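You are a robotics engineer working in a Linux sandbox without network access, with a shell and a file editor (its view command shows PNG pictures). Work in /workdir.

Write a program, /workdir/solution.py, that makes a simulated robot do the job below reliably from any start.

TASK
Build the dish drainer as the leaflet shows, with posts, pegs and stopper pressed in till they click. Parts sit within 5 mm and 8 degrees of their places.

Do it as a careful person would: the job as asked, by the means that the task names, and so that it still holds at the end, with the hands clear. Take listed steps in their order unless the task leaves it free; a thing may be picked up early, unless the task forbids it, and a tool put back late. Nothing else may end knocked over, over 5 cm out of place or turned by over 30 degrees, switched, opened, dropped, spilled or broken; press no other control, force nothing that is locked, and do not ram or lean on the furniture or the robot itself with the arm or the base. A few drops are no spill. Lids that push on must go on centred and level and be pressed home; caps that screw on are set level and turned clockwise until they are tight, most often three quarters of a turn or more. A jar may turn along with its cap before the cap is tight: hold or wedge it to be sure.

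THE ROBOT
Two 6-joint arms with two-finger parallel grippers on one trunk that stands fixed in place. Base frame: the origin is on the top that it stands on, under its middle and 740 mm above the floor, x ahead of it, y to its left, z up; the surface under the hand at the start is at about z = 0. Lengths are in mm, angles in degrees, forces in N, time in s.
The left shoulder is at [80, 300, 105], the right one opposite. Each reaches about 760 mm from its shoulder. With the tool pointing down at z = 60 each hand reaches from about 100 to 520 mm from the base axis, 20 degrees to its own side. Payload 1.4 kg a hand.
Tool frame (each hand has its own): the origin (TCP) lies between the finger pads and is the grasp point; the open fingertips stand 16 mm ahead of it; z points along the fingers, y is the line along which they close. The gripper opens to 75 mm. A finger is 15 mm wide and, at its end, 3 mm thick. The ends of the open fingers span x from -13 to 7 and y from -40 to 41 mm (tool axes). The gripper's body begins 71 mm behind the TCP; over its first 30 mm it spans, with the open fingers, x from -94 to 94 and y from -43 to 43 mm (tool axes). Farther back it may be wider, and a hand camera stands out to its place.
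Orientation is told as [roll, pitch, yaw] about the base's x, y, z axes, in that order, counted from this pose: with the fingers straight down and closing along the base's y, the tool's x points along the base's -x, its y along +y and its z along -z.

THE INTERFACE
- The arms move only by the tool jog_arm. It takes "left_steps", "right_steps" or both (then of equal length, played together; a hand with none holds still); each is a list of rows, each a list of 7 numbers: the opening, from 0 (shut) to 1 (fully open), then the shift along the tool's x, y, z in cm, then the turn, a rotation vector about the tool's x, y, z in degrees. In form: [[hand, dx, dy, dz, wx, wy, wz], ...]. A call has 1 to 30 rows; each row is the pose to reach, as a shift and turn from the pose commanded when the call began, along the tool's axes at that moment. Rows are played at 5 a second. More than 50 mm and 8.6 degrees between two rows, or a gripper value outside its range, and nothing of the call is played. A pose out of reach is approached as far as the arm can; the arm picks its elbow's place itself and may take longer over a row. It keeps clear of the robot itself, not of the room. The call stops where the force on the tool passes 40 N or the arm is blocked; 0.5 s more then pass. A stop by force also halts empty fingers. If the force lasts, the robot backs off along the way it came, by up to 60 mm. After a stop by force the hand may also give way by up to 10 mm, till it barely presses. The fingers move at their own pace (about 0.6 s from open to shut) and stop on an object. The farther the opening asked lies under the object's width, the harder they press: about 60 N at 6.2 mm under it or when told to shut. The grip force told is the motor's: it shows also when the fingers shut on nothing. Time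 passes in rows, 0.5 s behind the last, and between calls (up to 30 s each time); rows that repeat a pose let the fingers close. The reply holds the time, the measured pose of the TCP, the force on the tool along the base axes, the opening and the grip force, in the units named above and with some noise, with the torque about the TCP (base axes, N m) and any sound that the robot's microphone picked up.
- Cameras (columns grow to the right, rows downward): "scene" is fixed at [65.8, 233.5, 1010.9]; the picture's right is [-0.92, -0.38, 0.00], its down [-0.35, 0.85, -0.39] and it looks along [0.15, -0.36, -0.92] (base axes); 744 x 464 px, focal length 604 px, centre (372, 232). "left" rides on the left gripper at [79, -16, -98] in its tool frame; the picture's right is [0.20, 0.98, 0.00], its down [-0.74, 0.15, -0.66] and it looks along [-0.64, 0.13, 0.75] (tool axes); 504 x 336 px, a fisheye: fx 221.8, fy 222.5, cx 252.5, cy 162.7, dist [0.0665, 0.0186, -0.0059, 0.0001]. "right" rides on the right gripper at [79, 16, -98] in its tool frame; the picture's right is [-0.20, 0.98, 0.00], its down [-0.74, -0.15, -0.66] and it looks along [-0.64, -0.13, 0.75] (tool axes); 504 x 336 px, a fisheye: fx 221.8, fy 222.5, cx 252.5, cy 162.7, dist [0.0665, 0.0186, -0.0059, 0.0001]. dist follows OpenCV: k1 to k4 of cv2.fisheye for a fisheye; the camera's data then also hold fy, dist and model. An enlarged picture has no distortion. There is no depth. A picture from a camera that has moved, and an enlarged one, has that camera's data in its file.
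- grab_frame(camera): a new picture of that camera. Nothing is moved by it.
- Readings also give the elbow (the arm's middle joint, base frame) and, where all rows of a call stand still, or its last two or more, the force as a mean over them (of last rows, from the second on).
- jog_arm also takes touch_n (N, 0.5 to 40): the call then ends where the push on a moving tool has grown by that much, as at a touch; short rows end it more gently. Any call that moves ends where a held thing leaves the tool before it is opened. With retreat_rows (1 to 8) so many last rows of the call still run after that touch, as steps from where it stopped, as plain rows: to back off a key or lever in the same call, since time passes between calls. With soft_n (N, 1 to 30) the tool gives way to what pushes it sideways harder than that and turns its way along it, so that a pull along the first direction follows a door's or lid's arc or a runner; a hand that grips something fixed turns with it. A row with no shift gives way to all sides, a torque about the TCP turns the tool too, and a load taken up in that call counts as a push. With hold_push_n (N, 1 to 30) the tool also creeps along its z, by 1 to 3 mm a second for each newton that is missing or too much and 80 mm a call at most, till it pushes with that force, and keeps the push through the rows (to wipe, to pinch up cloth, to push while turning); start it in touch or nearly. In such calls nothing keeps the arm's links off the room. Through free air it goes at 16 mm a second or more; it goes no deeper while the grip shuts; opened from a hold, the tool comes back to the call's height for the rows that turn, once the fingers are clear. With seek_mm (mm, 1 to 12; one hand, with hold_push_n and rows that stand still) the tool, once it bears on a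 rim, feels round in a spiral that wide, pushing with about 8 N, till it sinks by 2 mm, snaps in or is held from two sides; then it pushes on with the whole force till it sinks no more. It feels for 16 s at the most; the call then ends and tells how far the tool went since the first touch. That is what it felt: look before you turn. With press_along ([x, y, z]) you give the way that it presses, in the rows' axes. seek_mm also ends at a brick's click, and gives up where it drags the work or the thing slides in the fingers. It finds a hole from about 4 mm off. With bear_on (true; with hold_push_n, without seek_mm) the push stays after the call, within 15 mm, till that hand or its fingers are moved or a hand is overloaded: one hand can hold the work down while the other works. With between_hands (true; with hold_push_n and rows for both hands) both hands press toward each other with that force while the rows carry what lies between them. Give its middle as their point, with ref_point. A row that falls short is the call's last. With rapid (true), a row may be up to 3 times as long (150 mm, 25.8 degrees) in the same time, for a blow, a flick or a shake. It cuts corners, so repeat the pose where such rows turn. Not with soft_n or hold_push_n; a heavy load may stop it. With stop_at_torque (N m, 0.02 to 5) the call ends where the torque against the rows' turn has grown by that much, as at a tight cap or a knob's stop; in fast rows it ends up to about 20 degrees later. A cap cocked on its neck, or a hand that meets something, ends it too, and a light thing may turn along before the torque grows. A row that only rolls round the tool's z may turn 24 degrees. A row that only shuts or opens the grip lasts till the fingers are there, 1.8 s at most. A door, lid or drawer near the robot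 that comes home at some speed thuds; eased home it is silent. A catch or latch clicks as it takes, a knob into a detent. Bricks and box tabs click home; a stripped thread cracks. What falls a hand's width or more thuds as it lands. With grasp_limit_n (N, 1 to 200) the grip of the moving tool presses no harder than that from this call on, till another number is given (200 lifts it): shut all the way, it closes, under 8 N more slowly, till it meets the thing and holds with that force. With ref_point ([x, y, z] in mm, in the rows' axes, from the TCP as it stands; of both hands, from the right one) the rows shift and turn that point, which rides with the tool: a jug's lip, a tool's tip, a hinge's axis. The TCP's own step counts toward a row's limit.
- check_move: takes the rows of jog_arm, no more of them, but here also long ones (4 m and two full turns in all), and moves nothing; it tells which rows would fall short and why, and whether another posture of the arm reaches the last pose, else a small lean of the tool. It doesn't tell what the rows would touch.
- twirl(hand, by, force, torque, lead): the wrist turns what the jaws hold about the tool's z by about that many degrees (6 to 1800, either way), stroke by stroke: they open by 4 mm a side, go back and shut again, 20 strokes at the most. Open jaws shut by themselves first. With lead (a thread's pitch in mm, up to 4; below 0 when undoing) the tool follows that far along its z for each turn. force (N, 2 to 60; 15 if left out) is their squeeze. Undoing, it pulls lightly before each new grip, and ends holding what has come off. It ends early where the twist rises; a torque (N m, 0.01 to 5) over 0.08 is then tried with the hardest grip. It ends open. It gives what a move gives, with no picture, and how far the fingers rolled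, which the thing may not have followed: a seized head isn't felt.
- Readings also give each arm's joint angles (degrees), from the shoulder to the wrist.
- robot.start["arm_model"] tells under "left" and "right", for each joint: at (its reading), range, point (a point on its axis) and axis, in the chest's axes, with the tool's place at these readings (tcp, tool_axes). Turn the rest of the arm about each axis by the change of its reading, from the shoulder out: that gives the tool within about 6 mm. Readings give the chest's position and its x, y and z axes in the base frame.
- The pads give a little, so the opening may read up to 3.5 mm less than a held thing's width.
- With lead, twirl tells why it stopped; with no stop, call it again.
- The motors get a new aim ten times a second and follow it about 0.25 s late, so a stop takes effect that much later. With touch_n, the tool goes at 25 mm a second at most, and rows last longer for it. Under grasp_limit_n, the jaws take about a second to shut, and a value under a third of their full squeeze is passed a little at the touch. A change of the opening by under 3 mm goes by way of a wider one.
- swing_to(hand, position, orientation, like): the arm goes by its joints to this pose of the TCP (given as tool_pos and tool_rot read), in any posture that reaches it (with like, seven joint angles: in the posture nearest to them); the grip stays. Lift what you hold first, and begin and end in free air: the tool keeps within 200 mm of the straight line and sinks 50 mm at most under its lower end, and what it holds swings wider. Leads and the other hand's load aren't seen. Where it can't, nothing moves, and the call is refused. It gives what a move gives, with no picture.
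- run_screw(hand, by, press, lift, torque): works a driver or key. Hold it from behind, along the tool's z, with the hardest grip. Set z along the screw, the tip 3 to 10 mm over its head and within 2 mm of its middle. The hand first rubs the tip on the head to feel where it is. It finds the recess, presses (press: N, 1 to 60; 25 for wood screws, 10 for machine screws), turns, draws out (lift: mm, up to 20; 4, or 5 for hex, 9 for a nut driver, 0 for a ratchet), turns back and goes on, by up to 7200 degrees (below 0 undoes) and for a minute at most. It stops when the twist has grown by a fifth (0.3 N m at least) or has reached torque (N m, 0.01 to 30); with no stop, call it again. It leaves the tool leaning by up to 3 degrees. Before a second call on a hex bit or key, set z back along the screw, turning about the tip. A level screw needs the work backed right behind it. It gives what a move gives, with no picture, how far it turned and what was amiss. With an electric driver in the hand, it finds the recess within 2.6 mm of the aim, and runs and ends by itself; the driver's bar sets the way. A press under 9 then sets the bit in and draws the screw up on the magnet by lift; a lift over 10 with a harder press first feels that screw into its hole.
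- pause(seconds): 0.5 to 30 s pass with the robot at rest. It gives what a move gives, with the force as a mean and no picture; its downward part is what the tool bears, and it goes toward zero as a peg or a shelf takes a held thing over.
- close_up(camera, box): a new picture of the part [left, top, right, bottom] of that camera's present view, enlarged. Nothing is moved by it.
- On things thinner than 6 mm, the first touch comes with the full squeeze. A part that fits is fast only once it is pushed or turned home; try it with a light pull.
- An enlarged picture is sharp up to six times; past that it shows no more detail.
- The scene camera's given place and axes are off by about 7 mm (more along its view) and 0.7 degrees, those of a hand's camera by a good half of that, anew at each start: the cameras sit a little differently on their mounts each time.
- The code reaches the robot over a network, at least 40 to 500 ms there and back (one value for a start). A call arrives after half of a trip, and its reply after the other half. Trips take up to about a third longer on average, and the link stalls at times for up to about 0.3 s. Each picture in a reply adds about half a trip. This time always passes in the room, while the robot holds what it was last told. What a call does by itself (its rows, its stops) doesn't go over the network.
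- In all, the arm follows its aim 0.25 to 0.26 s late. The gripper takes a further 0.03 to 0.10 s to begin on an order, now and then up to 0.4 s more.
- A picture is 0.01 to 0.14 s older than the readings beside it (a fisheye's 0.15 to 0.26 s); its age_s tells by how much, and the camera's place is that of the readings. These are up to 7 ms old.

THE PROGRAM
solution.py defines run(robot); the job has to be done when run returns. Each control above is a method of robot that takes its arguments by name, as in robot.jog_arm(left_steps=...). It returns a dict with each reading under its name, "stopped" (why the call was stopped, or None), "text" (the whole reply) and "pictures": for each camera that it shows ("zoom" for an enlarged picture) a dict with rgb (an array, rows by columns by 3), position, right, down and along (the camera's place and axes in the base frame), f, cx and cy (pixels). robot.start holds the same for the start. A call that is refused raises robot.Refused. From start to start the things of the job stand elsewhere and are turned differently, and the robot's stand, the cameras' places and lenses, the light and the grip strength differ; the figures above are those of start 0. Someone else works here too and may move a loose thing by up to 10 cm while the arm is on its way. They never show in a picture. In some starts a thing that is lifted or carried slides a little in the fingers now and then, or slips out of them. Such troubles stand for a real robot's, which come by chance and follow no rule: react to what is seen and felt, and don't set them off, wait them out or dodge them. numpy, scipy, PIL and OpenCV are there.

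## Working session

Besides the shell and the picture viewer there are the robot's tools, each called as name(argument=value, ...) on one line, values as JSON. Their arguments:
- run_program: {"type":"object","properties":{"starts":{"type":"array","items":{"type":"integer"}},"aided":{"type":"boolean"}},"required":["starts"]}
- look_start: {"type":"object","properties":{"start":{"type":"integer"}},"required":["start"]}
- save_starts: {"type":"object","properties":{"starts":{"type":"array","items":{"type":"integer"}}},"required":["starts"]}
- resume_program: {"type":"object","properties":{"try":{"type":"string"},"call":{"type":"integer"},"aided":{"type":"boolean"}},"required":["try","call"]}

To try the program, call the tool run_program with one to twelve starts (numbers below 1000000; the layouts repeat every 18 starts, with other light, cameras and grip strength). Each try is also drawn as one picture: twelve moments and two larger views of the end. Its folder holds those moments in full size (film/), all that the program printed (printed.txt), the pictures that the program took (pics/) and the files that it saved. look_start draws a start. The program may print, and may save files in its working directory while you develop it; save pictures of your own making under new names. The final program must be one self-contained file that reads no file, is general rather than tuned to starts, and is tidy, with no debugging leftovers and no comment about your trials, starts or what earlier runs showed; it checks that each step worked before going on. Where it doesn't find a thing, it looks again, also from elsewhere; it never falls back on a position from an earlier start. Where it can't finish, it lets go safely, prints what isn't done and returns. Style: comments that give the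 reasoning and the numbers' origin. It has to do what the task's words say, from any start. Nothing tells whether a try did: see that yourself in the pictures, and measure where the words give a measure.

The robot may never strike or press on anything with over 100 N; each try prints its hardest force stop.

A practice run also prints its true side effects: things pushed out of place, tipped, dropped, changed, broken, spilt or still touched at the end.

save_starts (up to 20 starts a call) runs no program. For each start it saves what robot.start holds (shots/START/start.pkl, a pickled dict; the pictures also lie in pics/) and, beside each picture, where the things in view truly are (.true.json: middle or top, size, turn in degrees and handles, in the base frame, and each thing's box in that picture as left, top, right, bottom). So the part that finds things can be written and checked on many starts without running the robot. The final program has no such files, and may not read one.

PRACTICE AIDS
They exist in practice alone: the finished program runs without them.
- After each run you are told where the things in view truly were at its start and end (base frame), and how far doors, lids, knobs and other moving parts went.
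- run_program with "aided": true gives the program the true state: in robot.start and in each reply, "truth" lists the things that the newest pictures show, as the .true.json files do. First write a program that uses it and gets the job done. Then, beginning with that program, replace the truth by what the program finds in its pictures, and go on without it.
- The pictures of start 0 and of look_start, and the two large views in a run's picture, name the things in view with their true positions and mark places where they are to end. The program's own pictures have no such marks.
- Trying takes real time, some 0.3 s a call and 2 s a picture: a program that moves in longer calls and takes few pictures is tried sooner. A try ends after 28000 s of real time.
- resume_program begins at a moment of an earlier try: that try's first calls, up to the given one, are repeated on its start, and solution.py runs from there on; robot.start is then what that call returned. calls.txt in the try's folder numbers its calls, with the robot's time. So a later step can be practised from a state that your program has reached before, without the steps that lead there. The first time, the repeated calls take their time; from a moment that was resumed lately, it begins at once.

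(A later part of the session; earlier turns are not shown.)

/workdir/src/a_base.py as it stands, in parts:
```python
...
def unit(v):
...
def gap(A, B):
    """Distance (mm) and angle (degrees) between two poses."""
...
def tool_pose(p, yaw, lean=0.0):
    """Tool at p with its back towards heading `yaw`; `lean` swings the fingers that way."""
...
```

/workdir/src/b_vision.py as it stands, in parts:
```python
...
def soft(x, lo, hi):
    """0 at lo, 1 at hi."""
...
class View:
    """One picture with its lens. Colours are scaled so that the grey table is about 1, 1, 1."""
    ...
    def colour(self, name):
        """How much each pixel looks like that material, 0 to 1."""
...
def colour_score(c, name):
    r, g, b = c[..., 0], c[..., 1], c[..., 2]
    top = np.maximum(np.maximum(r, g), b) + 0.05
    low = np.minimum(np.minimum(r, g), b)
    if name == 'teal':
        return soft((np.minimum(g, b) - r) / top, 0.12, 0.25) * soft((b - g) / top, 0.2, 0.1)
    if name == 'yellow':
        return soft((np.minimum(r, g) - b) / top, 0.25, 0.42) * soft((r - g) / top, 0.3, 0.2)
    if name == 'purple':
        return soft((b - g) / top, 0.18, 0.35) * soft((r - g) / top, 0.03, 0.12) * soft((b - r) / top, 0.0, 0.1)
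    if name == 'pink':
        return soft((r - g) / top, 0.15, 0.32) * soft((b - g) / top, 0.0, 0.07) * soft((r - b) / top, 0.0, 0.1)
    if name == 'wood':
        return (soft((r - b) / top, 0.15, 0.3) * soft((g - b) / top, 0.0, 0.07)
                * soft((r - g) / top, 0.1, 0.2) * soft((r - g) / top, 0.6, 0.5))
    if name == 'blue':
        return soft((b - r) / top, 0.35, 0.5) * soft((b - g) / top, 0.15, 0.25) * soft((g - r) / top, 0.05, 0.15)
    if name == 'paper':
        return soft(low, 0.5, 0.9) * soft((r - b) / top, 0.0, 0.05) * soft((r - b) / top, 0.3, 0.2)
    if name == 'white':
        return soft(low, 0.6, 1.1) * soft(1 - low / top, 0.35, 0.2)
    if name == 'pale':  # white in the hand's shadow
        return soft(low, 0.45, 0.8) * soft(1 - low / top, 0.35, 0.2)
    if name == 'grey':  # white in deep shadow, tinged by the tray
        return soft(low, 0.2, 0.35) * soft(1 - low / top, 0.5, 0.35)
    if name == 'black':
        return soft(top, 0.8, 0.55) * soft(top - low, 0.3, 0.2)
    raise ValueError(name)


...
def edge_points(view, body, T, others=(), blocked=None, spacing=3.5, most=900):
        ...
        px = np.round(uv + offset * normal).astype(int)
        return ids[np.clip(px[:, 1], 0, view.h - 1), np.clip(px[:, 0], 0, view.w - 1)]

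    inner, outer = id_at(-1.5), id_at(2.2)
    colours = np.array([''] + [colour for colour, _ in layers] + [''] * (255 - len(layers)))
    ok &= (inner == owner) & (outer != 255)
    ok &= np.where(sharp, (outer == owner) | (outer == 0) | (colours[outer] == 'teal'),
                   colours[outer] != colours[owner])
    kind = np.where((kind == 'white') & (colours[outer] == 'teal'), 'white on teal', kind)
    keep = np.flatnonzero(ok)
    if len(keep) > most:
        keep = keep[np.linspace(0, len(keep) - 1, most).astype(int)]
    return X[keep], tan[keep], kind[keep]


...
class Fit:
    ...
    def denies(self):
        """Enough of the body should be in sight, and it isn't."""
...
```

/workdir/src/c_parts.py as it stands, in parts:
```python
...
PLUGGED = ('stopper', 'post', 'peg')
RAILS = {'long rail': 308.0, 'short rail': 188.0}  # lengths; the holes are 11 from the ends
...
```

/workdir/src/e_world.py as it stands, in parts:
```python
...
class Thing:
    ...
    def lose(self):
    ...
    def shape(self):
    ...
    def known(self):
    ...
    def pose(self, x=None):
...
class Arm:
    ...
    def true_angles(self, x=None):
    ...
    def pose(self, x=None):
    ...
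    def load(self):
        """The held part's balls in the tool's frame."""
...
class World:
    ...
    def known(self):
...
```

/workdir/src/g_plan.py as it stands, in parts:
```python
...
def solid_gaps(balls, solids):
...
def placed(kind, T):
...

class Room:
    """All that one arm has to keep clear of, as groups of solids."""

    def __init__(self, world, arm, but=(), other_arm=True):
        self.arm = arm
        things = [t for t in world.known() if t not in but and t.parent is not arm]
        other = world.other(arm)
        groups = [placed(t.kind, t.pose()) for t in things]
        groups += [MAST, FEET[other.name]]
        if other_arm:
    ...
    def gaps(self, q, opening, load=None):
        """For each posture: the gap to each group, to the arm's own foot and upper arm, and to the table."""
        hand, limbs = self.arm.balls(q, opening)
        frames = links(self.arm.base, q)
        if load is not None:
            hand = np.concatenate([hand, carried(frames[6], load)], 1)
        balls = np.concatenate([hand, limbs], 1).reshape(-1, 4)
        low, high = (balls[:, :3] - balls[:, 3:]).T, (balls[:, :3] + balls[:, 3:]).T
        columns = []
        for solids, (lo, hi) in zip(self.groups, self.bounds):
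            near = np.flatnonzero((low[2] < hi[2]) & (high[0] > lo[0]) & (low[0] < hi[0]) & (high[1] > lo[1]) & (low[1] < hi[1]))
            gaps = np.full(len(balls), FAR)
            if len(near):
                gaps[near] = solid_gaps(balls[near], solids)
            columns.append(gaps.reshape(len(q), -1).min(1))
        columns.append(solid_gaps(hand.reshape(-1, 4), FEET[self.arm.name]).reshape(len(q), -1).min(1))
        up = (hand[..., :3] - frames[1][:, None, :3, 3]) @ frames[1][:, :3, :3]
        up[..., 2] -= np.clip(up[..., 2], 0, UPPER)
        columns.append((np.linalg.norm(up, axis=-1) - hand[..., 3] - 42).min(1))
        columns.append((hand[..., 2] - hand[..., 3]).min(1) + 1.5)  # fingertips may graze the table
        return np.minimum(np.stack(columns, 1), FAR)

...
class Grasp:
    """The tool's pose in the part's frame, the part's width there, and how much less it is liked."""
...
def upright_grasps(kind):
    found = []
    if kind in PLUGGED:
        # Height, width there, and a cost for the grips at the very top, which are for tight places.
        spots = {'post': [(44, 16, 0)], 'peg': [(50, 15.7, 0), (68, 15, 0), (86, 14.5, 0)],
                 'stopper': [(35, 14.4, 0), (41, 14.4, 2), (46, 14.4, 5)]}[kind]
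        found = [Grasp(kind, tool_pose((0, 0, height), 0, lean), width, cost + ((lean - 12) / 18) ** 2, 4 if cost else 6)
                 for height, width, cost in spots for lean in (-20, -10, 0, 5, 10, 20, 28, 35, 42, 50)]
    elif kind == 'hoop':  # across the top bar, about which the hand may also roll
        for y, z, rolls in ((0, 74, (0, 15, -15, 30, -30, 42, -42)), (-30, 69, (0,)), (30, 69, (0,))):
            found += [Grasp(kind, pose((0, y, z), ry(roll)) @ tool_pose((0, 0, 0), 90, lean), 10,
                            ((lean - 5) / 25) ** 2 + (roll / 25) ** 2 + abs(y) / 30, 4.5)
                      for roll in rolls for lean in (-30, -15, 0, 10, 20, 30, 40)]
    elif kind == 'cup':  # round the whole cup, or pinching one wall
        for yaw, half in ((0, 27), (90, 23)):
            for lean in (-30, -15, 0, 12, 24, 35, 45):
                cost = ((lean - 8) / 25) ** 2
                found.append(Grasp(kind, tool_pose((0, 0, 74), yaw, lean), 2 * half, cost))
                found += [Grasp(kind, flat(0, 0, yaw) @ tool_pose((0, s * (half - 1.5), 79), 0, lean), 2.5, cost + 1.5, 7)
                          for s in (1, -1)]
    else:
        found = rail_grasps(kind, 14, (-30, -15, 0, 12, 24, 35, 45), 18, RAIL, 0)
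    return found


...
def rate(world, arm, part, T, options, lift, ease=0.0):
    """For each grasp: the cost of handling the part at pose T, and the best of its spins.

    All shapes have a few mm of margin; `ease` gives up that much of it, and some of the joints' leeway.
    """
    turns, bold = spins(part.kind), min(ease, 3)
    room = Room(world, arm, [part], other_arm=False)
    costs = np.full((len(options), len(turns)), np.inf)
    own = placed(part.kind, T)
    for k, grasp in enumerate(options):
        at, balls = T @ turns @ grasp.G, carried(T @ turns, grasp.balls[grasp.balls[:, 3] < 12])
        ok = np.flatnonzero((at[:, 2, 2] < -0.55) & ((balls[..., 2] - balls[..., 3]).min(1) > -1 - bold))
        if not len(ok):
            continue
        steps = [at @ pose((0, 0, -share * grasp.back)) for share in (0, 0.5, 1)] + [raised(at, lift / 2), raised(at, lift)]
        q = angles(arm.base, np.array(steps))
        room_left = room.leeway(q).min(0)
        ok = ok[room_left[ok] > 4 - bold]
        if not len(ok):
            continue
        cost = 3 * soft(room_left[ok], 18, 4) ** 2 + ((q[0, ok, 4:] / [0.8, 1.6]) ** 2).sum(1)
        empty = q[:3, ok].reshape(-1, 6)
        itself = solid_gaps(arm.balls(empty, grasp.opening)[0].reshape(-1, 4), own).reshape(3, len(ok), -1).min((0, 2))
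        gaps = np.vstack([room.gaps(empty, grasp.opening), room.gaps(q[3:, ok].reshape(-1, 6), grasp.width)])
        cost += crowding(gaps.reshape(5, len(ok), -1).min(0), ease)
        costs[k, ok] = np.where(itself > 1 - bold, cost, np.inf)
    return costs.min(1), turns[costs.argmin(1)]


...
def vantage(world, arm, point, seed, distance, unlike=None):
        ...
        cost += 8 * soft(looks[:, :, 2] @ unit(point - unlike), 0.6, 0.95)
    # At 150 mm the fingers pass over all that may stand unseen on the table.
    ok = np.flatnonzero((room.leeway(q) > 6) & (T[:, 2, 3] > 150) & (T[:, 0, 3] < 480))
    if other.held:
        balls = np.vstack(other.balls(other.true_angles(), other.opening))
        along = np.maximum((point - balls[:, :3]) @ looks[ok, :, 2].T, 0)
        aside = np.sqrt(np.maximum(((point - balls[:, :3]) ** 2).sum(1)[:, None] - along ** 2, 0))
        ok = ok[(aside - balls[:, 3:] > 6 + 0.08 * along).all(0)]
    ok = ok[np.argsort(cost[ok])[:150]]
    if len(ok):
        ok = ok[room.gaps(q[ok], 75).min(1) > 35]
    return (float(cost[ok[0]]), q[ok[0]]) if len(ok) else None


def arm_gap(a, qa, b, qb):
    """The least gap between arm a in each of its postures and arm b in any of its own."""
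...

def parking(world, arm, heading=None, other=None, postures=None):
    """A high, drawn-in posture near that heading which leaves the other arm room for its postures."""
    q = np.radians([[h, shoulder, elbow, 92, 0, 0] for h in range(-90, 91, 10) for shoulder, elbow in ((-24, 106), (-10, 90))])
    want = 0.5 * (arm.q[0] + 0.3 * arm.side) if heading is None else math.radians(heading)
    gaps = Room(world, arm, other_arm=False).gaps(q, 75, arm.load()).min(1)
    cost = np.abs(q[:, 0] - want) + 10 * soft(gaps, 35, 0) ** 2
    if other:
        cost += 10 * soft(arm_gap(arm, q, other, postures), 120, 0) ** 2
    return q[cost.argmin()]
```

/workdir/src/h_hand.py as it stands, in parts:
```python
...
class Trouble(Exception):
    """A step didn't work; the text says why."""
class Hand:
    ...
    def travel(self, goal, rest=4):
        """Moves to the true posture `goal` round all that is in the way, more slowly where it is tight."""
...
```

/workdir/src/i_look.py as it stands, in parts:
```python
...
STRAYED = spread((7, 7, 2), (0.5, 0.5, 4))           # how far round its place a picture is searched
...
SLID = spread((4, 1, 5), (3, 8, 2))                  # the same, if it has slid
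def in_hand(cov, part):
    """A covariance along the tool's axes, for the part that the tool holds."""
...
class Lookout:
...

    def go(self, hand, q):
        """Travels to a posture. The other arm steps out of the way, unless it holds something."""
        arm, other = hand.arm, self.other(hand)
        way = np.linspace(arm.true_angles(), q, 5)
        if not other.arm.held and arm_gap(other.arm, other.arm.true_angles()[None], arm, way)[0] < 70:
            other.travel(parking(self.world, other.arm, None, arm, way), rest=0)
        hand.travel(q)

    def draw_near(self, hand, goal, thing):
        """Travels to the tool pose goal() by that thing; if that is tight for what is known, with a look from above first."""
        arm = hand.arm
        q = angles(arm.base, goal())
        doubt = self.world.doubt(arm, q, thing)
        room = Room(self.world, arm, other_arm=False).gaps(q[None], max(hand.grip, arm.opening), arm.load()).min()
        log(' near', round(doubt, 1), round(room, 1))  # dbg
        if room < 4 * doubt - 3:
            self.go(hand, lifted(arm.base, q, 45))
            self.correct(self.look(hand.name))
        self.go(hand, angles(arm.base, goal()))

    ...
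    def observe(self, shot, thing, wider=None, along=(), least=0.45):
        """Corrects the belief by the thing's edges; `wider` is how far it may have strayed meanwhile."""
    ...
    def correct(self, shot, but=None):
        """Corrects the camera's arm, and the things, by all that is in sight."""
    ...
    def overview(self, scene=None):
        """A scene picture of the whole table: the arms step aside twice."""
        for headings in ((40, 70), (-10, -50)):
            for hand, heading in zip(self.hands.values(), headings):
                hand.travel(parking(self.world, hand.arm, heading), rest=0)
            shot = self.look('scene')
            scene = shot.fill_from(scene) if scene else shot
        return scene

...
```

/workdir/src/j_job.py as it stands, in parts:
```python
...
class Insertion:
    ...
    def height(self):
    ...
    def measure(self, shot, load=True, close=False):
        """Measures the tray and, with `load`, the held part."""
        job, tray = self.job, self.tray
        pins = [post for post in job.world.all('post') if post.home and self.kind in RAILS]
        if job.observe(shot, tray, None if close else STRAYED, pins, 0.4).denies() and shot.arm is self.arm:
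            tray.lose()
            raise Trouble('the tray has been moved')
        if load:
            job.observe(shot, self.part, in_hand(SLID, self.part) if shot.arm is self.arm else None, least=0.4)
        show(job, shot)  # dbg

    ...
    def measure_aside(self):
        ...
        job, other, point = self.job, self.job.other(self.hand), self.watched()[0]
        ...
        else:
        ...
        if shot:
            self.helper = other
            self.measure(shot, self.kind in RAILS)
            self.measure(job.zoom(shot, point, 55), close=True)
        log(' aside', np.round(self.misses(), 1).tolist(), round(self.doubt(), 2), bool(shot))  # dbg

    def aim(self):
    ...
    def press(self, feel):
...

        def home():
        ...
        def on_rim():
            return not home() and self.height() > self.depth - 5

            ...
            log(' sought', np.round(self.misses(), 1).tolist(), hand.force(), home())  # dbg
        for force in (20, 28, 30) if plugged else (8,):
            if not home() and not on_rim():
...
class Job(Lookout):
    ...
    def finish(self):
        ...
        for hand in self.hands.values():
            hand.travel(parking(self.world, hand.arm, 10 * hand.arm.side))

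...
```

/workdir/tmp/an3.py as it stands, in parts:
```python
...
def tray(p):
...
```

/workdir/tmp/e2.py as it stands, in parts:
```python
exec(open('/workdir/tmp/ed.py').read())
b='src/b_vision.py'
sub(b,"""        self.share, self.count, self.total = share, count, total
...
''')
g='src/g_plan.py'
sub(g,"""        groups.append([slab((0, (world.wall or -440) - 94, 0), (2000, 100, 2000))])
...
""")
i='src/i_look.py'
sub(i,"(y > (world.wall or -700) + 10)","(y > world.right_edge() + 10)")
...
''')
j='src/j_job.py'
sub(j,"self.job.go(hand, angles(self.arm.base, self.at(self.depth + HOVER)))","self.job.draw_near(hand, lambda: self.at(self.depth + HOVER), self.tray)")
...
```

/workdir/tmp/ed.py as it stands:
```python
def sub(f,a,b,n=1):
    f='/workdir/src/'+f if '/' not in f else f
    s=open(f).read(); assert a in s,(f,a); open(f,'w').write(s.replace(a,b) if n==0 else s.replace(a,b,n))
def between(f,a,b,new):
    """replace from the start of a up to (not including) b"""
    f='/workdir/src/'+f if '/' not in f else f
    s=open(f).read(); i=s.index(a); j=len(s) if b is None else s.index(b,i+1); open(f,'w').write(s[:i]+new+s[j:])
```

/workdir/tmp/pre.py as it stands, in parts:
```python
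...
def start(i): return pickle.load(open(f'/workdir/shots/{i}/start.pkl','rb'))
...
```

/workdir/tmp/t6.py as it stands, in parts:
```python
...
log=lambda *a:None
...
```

```bash
cd /workdir && cat > tmp/u5.py <<'E'
exec(open('/workdir/tmp/pre.py').read())
np.set_printoptions(precision=2,suppress=True,linewidth=220)
for i in range(18):
    s=start(i); out=[]
    for c in ('scene','left','right'):
        v=View(s['pictures'][c]); m=cv2.erode((v.colour('teal')>0.9).astype(np.uint8),np.ones((5,5)))>0
        if m.sum()>300:
            px=v.img[m]; x=(px[:,1]-px[:,0])/(px.max(1)+0.05); out.append((c,np.percentile(x,[5,50,95])))
    print(i,out)
E
python3 tmp/u5.py
```

```text
0 [('scene', array([0.43, 0.52, 0.66])), ('left', array([0.48, 0.61, 0.72])), ('right', array([0.41, 0.52, 0.72]))]
1 [('scene', array([0.31, 0.38, 0.5 ])), ('left', array([0.48, 0.6 , 0.69])), ('right', array([0.38, 0.51, 0.72]))]
2 [('scene', array([0.34, 0.43, 0.55])), ('left', array([0.46, 0.52, 0.64])), ('right', array([0.32, 0.47, 0.69]))]
3 [('scene', array([0.32, 0.43, 0.6 ])), ('right', array([0.37, 0.53, 0.69]))]
4 [('scene', array([0.38, 0.46, 0.55])), ('right', array([0.41, 0.57, 0.69]))]
5 [('scene', array([0.5 , 0.62, 0.74])), ('right', array([0.35, 0.47, 0.69]))]
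6 [('scene', array([0.26, 0.32, 0.45])), ('right', array([0.47, 0.57, 0.78]))]
7 [('scene', array([0.3 , 0.38, 0.51])), ('right', array([0.32, 0.44, 0.67]))]
8 [('scene', array([0.27, 0.37, 0.57])), ('left', array([0.48, 0.61, 0.73])), ('right', array([0.41, 0.51, 0.72]))]
9 [('scene', array([0.29, 0.36, 0.5 ])), ('left', array([0.47, 0.52, 0.68])), ('right', array([0.28, 0.43, 0.7 ]))]
10 [('scene', array([0.3 , 0.4 , 0.55])), ('left', array([0.47, 0.6 , 0.7 ])), ('right', array([0.39, 0.5 , 0.72]))]
11 [('scene', array([0.3 , 0.37, 0.5 ])), ('right', array([0.47, 0.55, 0.69]))]
12 [('scene', array([0.33, 0.42, 0.54])), ('left', array([0.47, 0.6 , 0.7 ])), ('right', array([0.35, 0.49, 0.67]))]
13 [('scene', array([0.36, 0.42, 0.52])), ('right', array([0.5 , 0.59, 0.71]))]
14 [('scene', array([0.32, 0.37, 0.45])), ('left', array([0.51, 0.6 , 0.7 ])), ('right', array([0.46, 0.53, 0.74]))]
15 [('scene', array([0.4 , 0.46, 0.56])), ('right', array([0.38, 0.53, 0.7 ]))]
16 [('scene', array([0.34, 0.44, 0.58])), ('right', array([0.34, 0.46, 0.7 ]))]
17 [('scene', array([0.3 , 0.36, 0.47])), ('right', array([0.3 , 0.44, 0.7 ]))]
```

```bash
cd /workdir && cp -r src /tmp/src_022 && python3 - <<'E'
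exec(open('tmp/ed.py').read())
sub('b_vision.py',"""    if name == 'black':
        return soft(top""","""    if name == 'tinged':  # a coloured part near the tray, which it mirrors
        return soft((g - r) / top, 0.38, 0.2)
    if name == 'black':
        return soft(top""")
sub('b_vision.py',"""    kind = np.where((kind == 'white') & (colours[outer] == 'teal'), 'white on teal', kind)
""","""    kind = np.where((kind == 'white') & (colours[outer] == 'teal'), 'white on teal', kind)
    kind = np.where(np.isin(kind, ('pink', 'purple', 'yellow')) & (colours[outer] == 'teal'), 'tinged', kind)
""")
E
python3 tmp/u2.py peg 020 021 022_start21 022_start28; cp tmp/a.png tmp/b.png; python3 tmp/u2.py cup 020 021 022_start21 022_start28; python3 -c "
import cv2,numpy as np
a,b=cv2.imread('tmp/a.png'),cv2.imread('tmp/b.png'); w=max(a.shape[1],b.shape[1]); cv2.imwrite('tmp/a.png',np.vstack([np.pad(i,((0,0),(0,w-i.shape[1]),(0,0))) for i in (a,b)]))"
```

```text
020 266 0.87 47 [ 2.1  -0.45  0.67 -0.37 -0.57 -0.  ]
020 291 0.82 40 [ 1.87  0.02  0.68 -0.05 -0.43 -0.  ]
021 231 0.91 42 [ 0.84 -0.69 -0.35 -0.47 -0.16  0.  ]
021 253 0.97 59 [ 0.4   0.25  0.02  0.13 -0.08 -0.  ]
022_start21 218 0.98 53 [ 1.28 -0.7   0.47 -0.56 -0.29 -0.  ]
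022_start21 270 0.85 40 [ 1.08 -0.15  0.29 -0.11 -0.24 -0.  ]
022_start28 257 0.74 32 [ 0.78 -0.33 -0.04 -0.13 -0.17  0.01]
022_start28 289 0.92 49 [ 0.73 -0.1  -0.69 -0.06 -0.09  0.  ]
020 306 0.87 118 [ 2.61  0.36  1.04 -0.43 -1.81  0.02]
020 324 0.80 108 [ 1.44  2.37 -1.62  1.7   1.07  0.93]
021 272 0.78 87 [-0.3  -0.34  1.29 -0.22  0.41 -0.21]
021 289 0.85 82 [ 0.55 -0.54  1.06 -0.47 -0.34 -0.03]
022_start21 285 0.85 82 [-1.22 -0.35  0.59 -0.33  0.46 -0.28]
022_start21 316 0.72 97 [-1.15 -2.6  -0.02 -1.8   0.86 -0.71]
022_start28 310 0.88 116 [ 2.15 -1.28  1.69  0.23 -1.79  0.36]
022_start28 327 0.87 89 [-1.67  2.62 -0.19  1.87  0.77  0.19]
```

View /workdir/tmp/a.png

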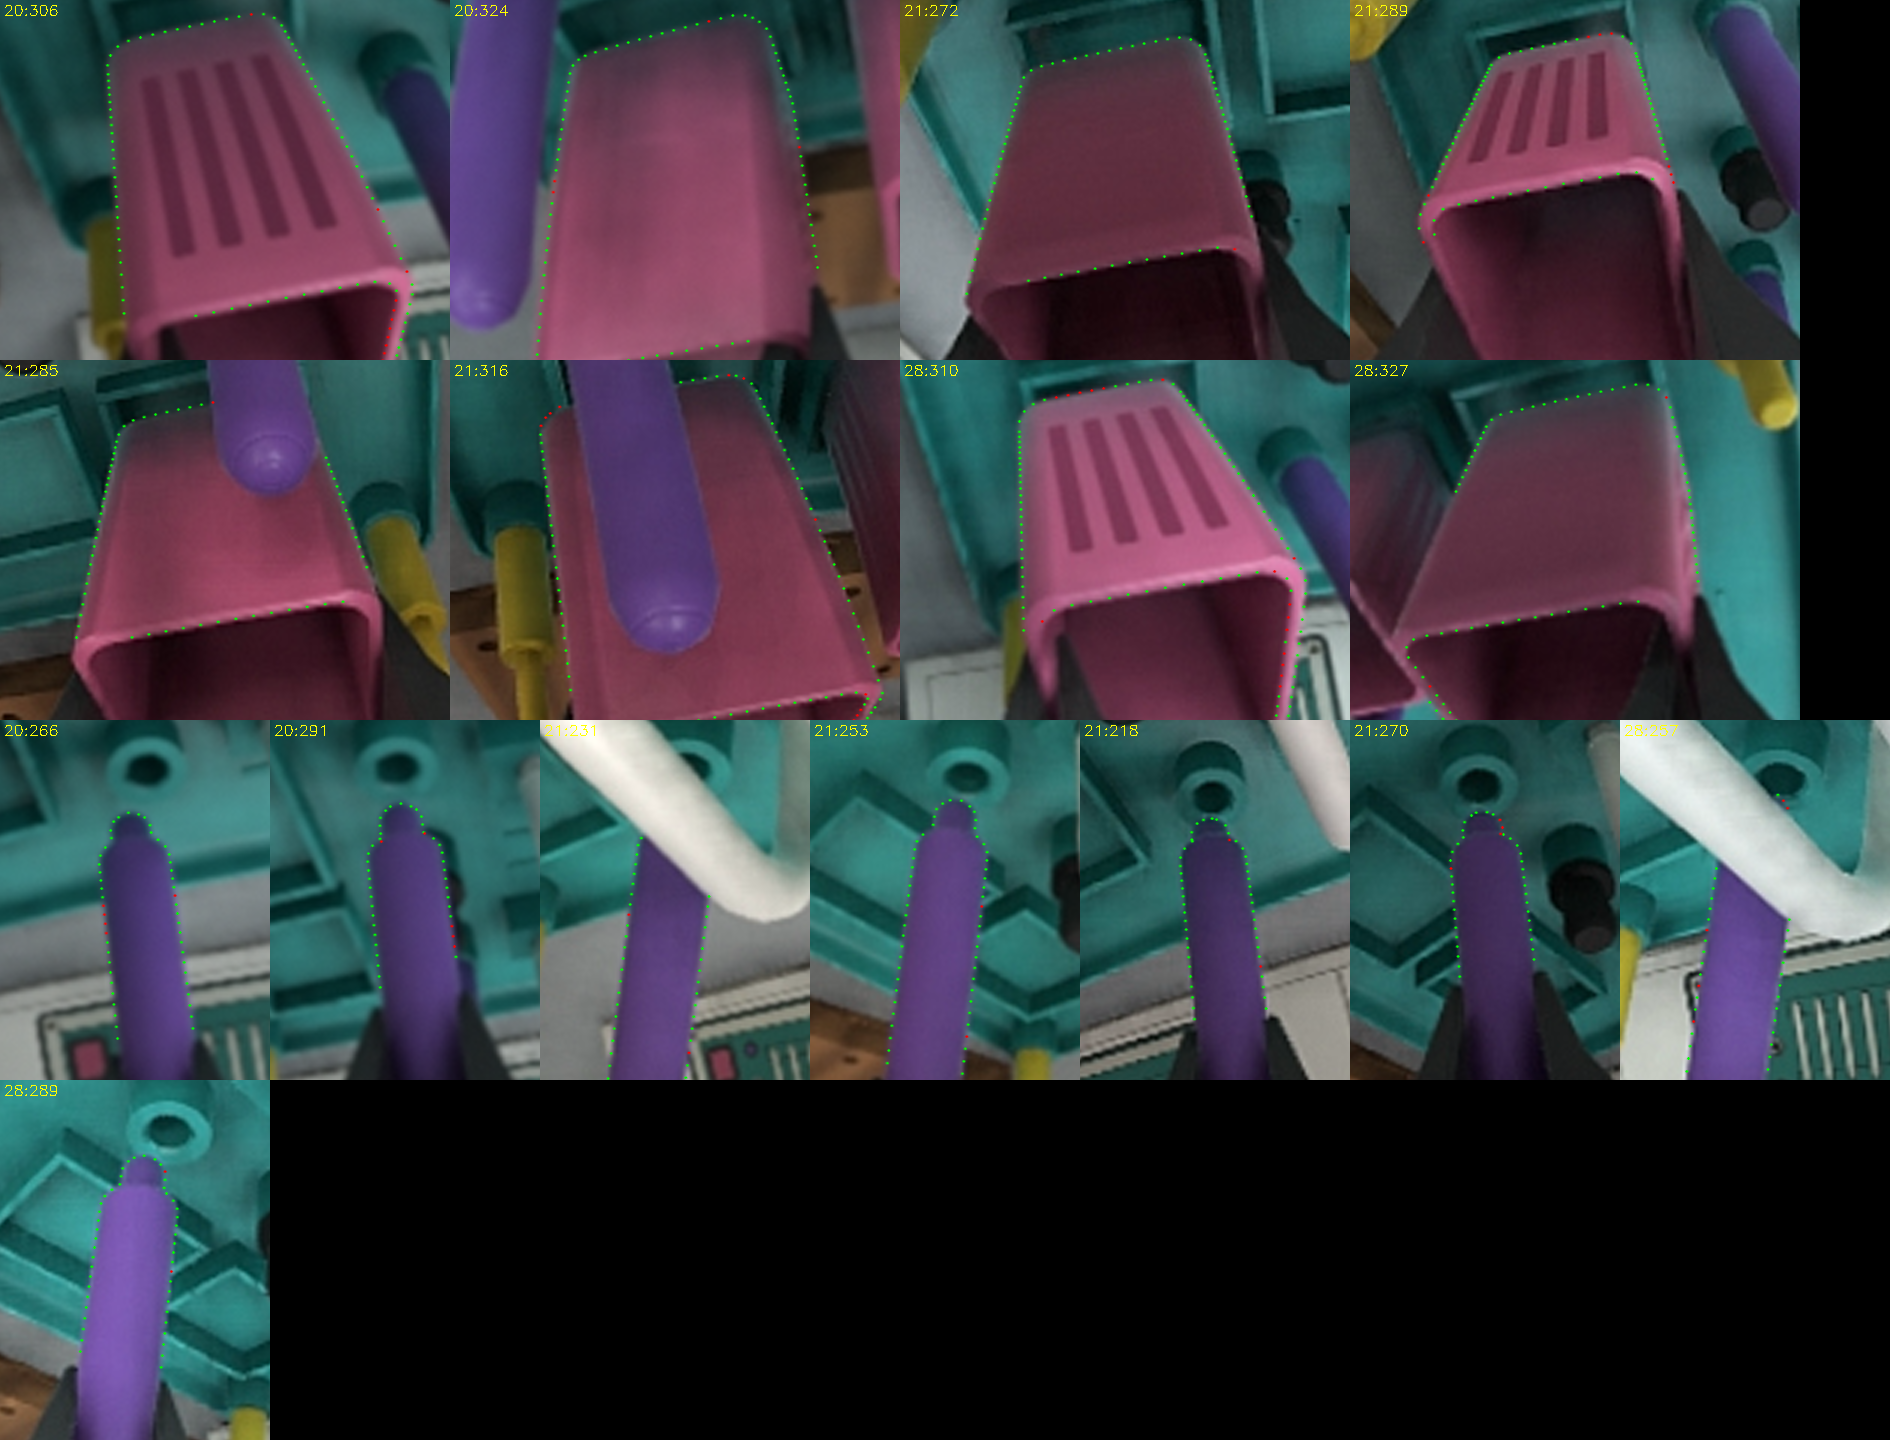

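```bash
cd /workdir && python3 - <<'E'
exec(open('tmp/ed.py').read())
# grips
sub('g_plan.py',"""        # Height, width there, and a cost for the grips at the very top, which are for tight places.
        spots = {'post': [(44, 16, 0)], 'peg': [(50, 15.7, 0), (68, 15, 0), (86, 14.5, 0)],
                 'stopper': [(35, 14.4, 0), (41, 14.4, 2), (46, 14.4, 5)]}[kind]
        found = [Grasp(kind, tool_pose((0, 0, height), 0, lean), width, cost + ((lean - 12) / 18) ** 2, 4 if cost else 6)
""","""        # Height, width there, and a cost: high grips guide the plug less well and are for tight places.
        spots = {'post': [(44, 16, 0)], 'peg': [(50, 15.7, 0), (68, 15, 0.3), (86, 14.5, 0.8)],
                 'stopper': [(38, 14.4, 0), (42, 14.4, 2), (46, 14.4, 5)]}[kind]
        found = [Grasp(kind, tool_pose((0, 0, height), 0, lean), width, cost + ((lean - 12) / 18) ** 2, 4 if cost > 1 else 6)
""")
sub('g_plan.py',"""        columns.append((np.linalg.norm(up, axis=-1) - hand[..., 3] - 42).min(1))
""","""        columns.append((np.linalg.norm(up, axis=-1) - hand[..., 3] - 51).min(1))  # with the margin that the robot keeps
""")
sub('g_plan.py',"""class Room:
""","""def hidden(world, point, eyes, but):
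    \"\"\"Which of these cameras have a known thing in their line of sight to the point.\"\"\"
    line = (point + unit(eyes - point)[:, None] * np.arange(15, 150, 5)[:, None]).reshape(-1, 3)
    solids = [solid for t in world.known() if t is not but and gap(t.pose(), pose(point))[0] < 200
              for solid in placed(t.kind, t.pose())]
    return solid_gaps(np.c_[line, np.zeros(len(line))], solids).reshape(len(eyes), -1).min(1) < 4


class Room:
""")
sub('g_plan.py',"""        costs[k, ok] = np.where(itself > 1 - bold, cost, np.inf)
""","""        if part.kind in PLUGGED and T is not None:  # the hand's camera should see the plug
            cost += 4 * hidden(world, T[:3, 3] + (0, 0, lift - 5), (steps[-1][ok] @ arm.camera.local)[:, :3, 3], part)
        costs[k, ok] = np.where(itself > 1 - bold, cost, np.inf)
""".replace(" and T is not None",""))
sub('g_plan.py',"""    ok = ok[np.argsort(cost[ok])[:150]]
    if len(ok):
        ok = ok[room.gaps(q[ok], 75).min(1) > 35]
""","""    if unlike is not None and len(ok):
        cost[ok] += 12 * hidden(world, point, C[ok, :3, 3], other.held)
    ok = ok[np.argsort(cost[ok])[:150]]
    if len(ok):
        ok = ok[room.gaps(q[ok], 75).min(1) > 25]
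""")
between('g_plan.py','def parking(',None,'''def parking(world, arm, heading, postures):
    """A high, drawn-in posture near that heading which leaves the other arm room for its postures."""
    q = np.radians([[h, shoulder, elbow, 92, 0, 0] for h in range(-90, 91, 10) for shoulder, elbow in ((-14, 92), (-45, 90))])
    want = 0.5 * (arm.q[0] + 0.3 * arm.side) if heading is None else math.radians(heading)
    gaps = Room(world, arm, other_arm=False).gaps(q, 75, arm.load()).min(1)
    cost = np.abs(q[:, 0] - want) - 0.3 * q[:, 1] + 10 * soft(gaps, 35, 0) ** 2 + 100 * (gaps < 8)
    return q[(cost + 10 * soft(arm_gap(arm, q, world.other(arm), postures), 120, 0) ** 2).argmin()]
''')
between('i_look.py','    def go(self','    def draw_near','''    def park(self, hand, heading=None, way=None):
        """Draws a hand in, clear of the other arm and of the `way` that one is about to go."""
        postures = self.world.other(hand.arm).true_angles()[None] if way is None else way
        try:
            hand.travel(parking(self.world, hand.arm, heading, postures), rest=0)
        except Trouble:  # it stays where it is, and the other arm's routes go round it
            log(' park failed', sys.exc_info()[1])  # dbg
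            pass

    def go(self, hand, q):
        """Travels to a posture. The other arm steps out of the way, unless it holds something."""
        arm, other = hand.arm, self.other(hand)
        way = np.linspace(arm.true_angles(), q, 5)
        if not other.arm.held and arm_gap(other.arm, other.arm.true_angles()[None], arm, way)[0] < 70:
            self.park(other, way=way)
        hand.travel(q)

''')
sub('i_look.py',"""        for headings in ((40, 70), (-10, -50)):
            for hand, heading in zip(self.hands.values(), headings):
                hand.travel(parking(self.world, hand.arm, heading), rest=0)
""","""        for headings in ({'left': 40, 'right': 70}, {'right': -50, 'left': -10}):
            for name, heading in headings.items():
                self.park(self.hands[name], heading)
""")
sub('j_job.py',"hand.travel(parking(self.world, hand.arm, 10 * hand.arm.side))","self.park(hand, 10 * hand.arm.side)")
sub('j_job.py',"""            self.helper = other
            self.measure(shot, self.kind in RAILS)
""","""            self.helper = other
            job.correct(shot)
            if self.kind in RAILS:
                self.measure(shot)
""")
sub('j_job.py',"""        if job.observe(shot, tray, None if close else STRAYED, pins, 0.4).denies() and shot.arm is self.arm:
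            tray.lose()
            raise Trouble('the tray has been moved')
        if load:
            job.observe(shot, self.part, in_hand(SLID, self.part) if shot.arm is self.arm else None, least=0.4)
""","""        own = shot.arm is self.arm
        fit = job.observe(shot, tray, None if close else STRAYED, pins, 0.4 if own else 0.5)
        if own and fit.denies():
            tray.lose()
            raise Trouble('the tray has been moved')
        if load:
            job.observe(shot, self.part, in_hand(SLID, self.part) if own else None, least=0.4 if own else 0.55)
""")
sub('j_job.py',"return not home() and self.height() > self.depth - 5","return not home() and self.height() > 9")
sub('j_job.py',"if plugged else (8,):","if plugged else (8, 12):")
E
cat tmp/t6.py
```

```text
exec(open('/workdir/tmp/pre.py').read())
log=lambda *a:None
import time
L=pickle.load(open('/workdir/tmp/layouts.pkl','rb'))
def job_of(i):
    job=Job(types.SimpleNamespace(start=start(i))); w=job.world; l=L[i]
    for t,T in zip(w.things,l['things']):
        if T is not None: t.put(None,T,spread(1,.2))
    st=w.all('stopper')[0]
    if not st.known: st.put(None,flat(*{12:(467,233),16:(150,-265),1:(200,100),2:(150,-60),5:(100,-230),6:(150,-200)}[i]),spread(1,.2))
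    w.wall_rays=w.rays_to([(100,l['wall'],0),(500,l['wall'],0)]); x0=280 if i in(3,4,5,17) else 316; w.jar_rays=w.rays_to([np.array([x0+86*k,l['wall']+790,105]) for k in range(3)])
    return job
def setq(arm,q):
    arm.q=arm.reading_for(q); arm.lever=arm.levers(arm.q)
if __name__=='__main__':
  for i in map(int,sys.argv[1:]) if sys.argv[1:] else range(18):
    job=job_of(i); w=job.world; out=[]; t0=time.time(); slow=0
    for kind,S in SEATS:
        t1=time.time()
        try:
            pl=job.choose(kind,S,[]); p=pl.part; arm=pl.arm; lean=math.degrees(math.acos(min(1,-pl.grasp.G[2,2])))
            s='%s%s%.0f/%.0f'%(kind[:2],arm.name[0].upper(),lean,pl.cost)
            p.put(arm,inv(pl.grasp.G),GRIPPED); arm.held=p; arm.opening=pl.grasp.width
            c,turns=rate_putting(w,arm,p,S,[pl.grasp],3.0)
            if np.isfinite(c[0]):
                setq(arm,angles(arm.base,raised(w.tray.pose()@S@turns[0],DEPTH[kind]+HOVER)@pl.grasp.G))
                hand=job.hands[arm.name]; ins=Insertion(job,hand,S@turns[0]); own=arm.camera.pose()[:3,3]
                v=vantage(w,w.other(arm),ins.watched()[0],1,280.0,own)
                if v is None:
                    v=vantage(w,w.other(arm),ins.watched()[0],1,420.0,own); s+='(far)' if v else '(NOVIEW)'
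            else: s+='(HO)'
            arm.held=None; arm.opening=75
            out.append(s)
        except Trouble as e: p=[p for p in w.all(kind) if not p.home][0]; out.append(kind[:2]+'-----')
        p.put(w.tray,S,IN_HOLE[kind]); p.home=True; slow=max(slow,time.time()-t1)
    print(i,' '.join(out),round(time.time()-t0),round(slow,1),flush=True)
```

```bash
cd /workdir && ls && wc -l src/* && cat build.sh
```

```text
build.sh
pics
runs
shots
solution.py
src
start0
tmp
    97 src/a_base.py
   428 src/b_vision.py
   169 src/c_parts.py
    99 src/d_arm.py
   369 src/e_world.py
   221 src/f_find.py
   442 src/g_plan.py
   179 src/h_hand.py
   224 src/i_look.py
   405 src/j_job.py
  2633 total
#!/bin/bash
# build.sh MAIN : development build with the harness and an experiment's main()
cd /workdir; cat src/*.py tmp/harness.py "$1" > solution.py; python3 -m pyflakes solution.py 2>/dev/null | head; python3 -c "import ast;ast.parse(open('solution.py').read())"
```

```bash
cd /workdir && time timeout 570 python3 tmp/t6.py 2>&1 | tail -80
```

```text
0 stR10/0 hoR10/1 hoR10/2 hoR10/2 hoR20/2 hoR20/3 hoR18/4 poR28/1 poR28/1 poL20/0 poL20/0 peR42/3 peL35/2 cuR12/1 cuR12/2 loR35/4 loR12/1 shR24/3 shL12/1 13 2.4
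1 stR10/0 hoR18/1 hoR10/2 hoR20/3 hoR20/3 hoR20/3 hoR18/4 poR28/1 poR35/2 poL20/0 poL20/0 peR50/5 peL35/2 cuR24/4 cuR35/4 loR35/5 loR12/1 shR12/3 shL35/3 11 1.7
2 stR10/0 hoR20/1 hoR20/2 hoR20/2 hoR20/2 hoR30/3 hoR18/3 poR20/1(far) poR28/1 poR28/1 poL28/1 peR35/3 peR42/3 cuR24/2 cuR0/3 loR15/5(far) loR0/2 shR12/2(far) shR12/1 11 1.7
3 stR10/0(far) hoR10/0 hoR10/1 hoR10/1 hoR20/2 hoR20/2 hoR20/3 poR20/0(far) poR10/0(far) poR10/0 poR20/0 peR20/1(far) peR20/0 cuR12/1(far) cuR35/8(far) loR15/3 loR0/2(NOVIEW) shR12/2(far) shR12/2 12 2.3
4 stR10/0(far) hoR25/1(far) hoR20/1 hoR20/1 hoR20/2 hoR20/2 hoR20/2 poR20/1(NOVIEW) poR28/1(NOVIEW) poR20/1 poR35/2 peR20/1(far) peR28/1(far) cuR12/1(far) cuR12/2(far) loR15/4 loR15/3(NOVIEW) shR12/2(far) shR12/1 12 2.0
5 stR10/13 hoR20/1 hoR20/2 hoR20/2 hoR20/2 hoR20/2 hoR20/2 poR20/0(far) poR20/0 poR20/0 poR28/1 peR28/1 peR35/2 cuR12/2 cuR12/5 loR15/4(far) loR0/2 shR12/2(far) shR12/1 16 3.9
6 stR10/0 hoR10/1 hoR20/2 hoR20/2 hoR30/3 hoR25/4 hoR25/4 poR20/0(far) poR10/0(far) poR20/0 poR28/1 peR20/1(far) peR20/1 cuR24/2(far) cuR12/2(far) loR30/6 loR0/3 shR12/2(NOVIEW) shR12/1 12 1.7
7 stR20/1 hoR10/0 hoR10/2 hoR10/2 hoR20/2 hoR20/3 hoR15/3 poR20/1(far) poR20/1 poR20/1 poL20/0 peR28/1 peR28/1 cuR24/2 cuR45/29(HO) loR15/4(far) loR0/2 shR12/2(far) shR12/1 15 2.2
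8 stL20/28 hoR20/1 hoR20/2 hoR20/2 hoR20/2 hoR20/3 hoR18/4 poR50/6 poL35/3 poL28/1 poL28/1 peL42/4 peL28/1 cuR12/2 cuR12/5 loR35/4 loR12/1 shR35/4 shL12/1 12 2.3
9 stR10/0 hoR20/1 hoR20/2 hoR10/1 hoR10/1 hoR10/2 hoR20/2 poR20/1(far) poR20/1 poR20/1 poL20/0 peR28/2 peR35/2 cuR0/3(far) cuR0/3 loR30/5(far) loR0/2 shR12/2(far) shR12/1 12 1.9
10 stR10/0 hoR18/1 hoR10/3 hoR18/4 hoR18/4 hoR18/4 hoR18/4 poR35/2 poL35/2 poL20/0 poL20/0 peL35/3 peL28/1 cuR12/2 cuR12/2 loR35/4 loR12/1 shR35/5 shL45/7 10 2.0
11 stR10/0 hoR10/0 hoR10/1 hoR20/2 hoR20/2 hoR30/3 hoR18/3 poR20/1(far) poR20/1(far) poR20/1 poR35/2 peR20/1(far) peR20/1 cuR12/2(far) cuR35/3(far) loR30/7(NOVIEW) loR0/2 shR12/2(far) shR12/2 9 1.0
12 stL28/17 hoR10/1 hoR10/2 hoR10/2 hoR10/3 hoR20/3 hoR20/3 poR28/1 poL35/2(NOVIEW) poL20/0 poL20/0 peL42/4 peL28/1 cuR12/1 cuR12/3 loR24/2 loR12/1 shR24/4 shL12/1 11 2.0
13 stR10/0 hoR10/0 hoR10/1 hoR20/2 hoR20/2 hoR30/3 hoR18/3 poR20/1(far) poR20/1(far) poR20/0 poR20/1 peR20/1 peR20/1 cuR45/6(far) cuR35/8(far) loR15/4 loR0/2(far) shR12/2(far) shR12/1 9 1.4
14 stR20/1 hoR18/1 hoR20/3 hoR20/3 hoR18/4 hoR18/4 hoR25/5 poR50/11 poR35/2 poL20/0 poL20/0 peL35/2 peL20/1 cuR0/3 cuR0/4 loR35/4 loR12/1 shR35/8 shL12/1 11 2.0
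15 stR10/0 hoR30/1 hoR20/2 hoR20/2 hoR20/2 hoR30/3 hoR30/3 poR20/0(far) poR20/0(far) poR20/0 poR20/0 peR20/1(far) peR28/1 cuR12/2(far) cuR12/2(far) loR30/7(NOVIEW) loR0/2 shR24/3(NOVIEW) shR12/2 9 1.1
16 stR10/4 hoR20/1 hoR20/2 hoR20/2 hoR30/3 hoR25/4 hoR25/4 poR20/1(far) poR10/1 poR20/1 poR20/1 peR20/1(far) peR20/1 cuR12/2(far) cuR35/4 loR30/6(far) loR0/2 shR24/3(NOVIEW) shR12/2 10 1.1
17 stR42/8 hoR20/1 hoR20/2 hoR20/2 hoR20/2 hoR20/2 hoR20/2 poR20/1(far) poR20/1 poR20/0 poL20/0 peR28/1 peR28/1 cuR12/1 cuR35/4 loR15/4(far) loR0/2 shR12/2(far) shR12/1 10 1.7
real	3m26.705s
user	3m24.967s
sys	0m0.185s
```

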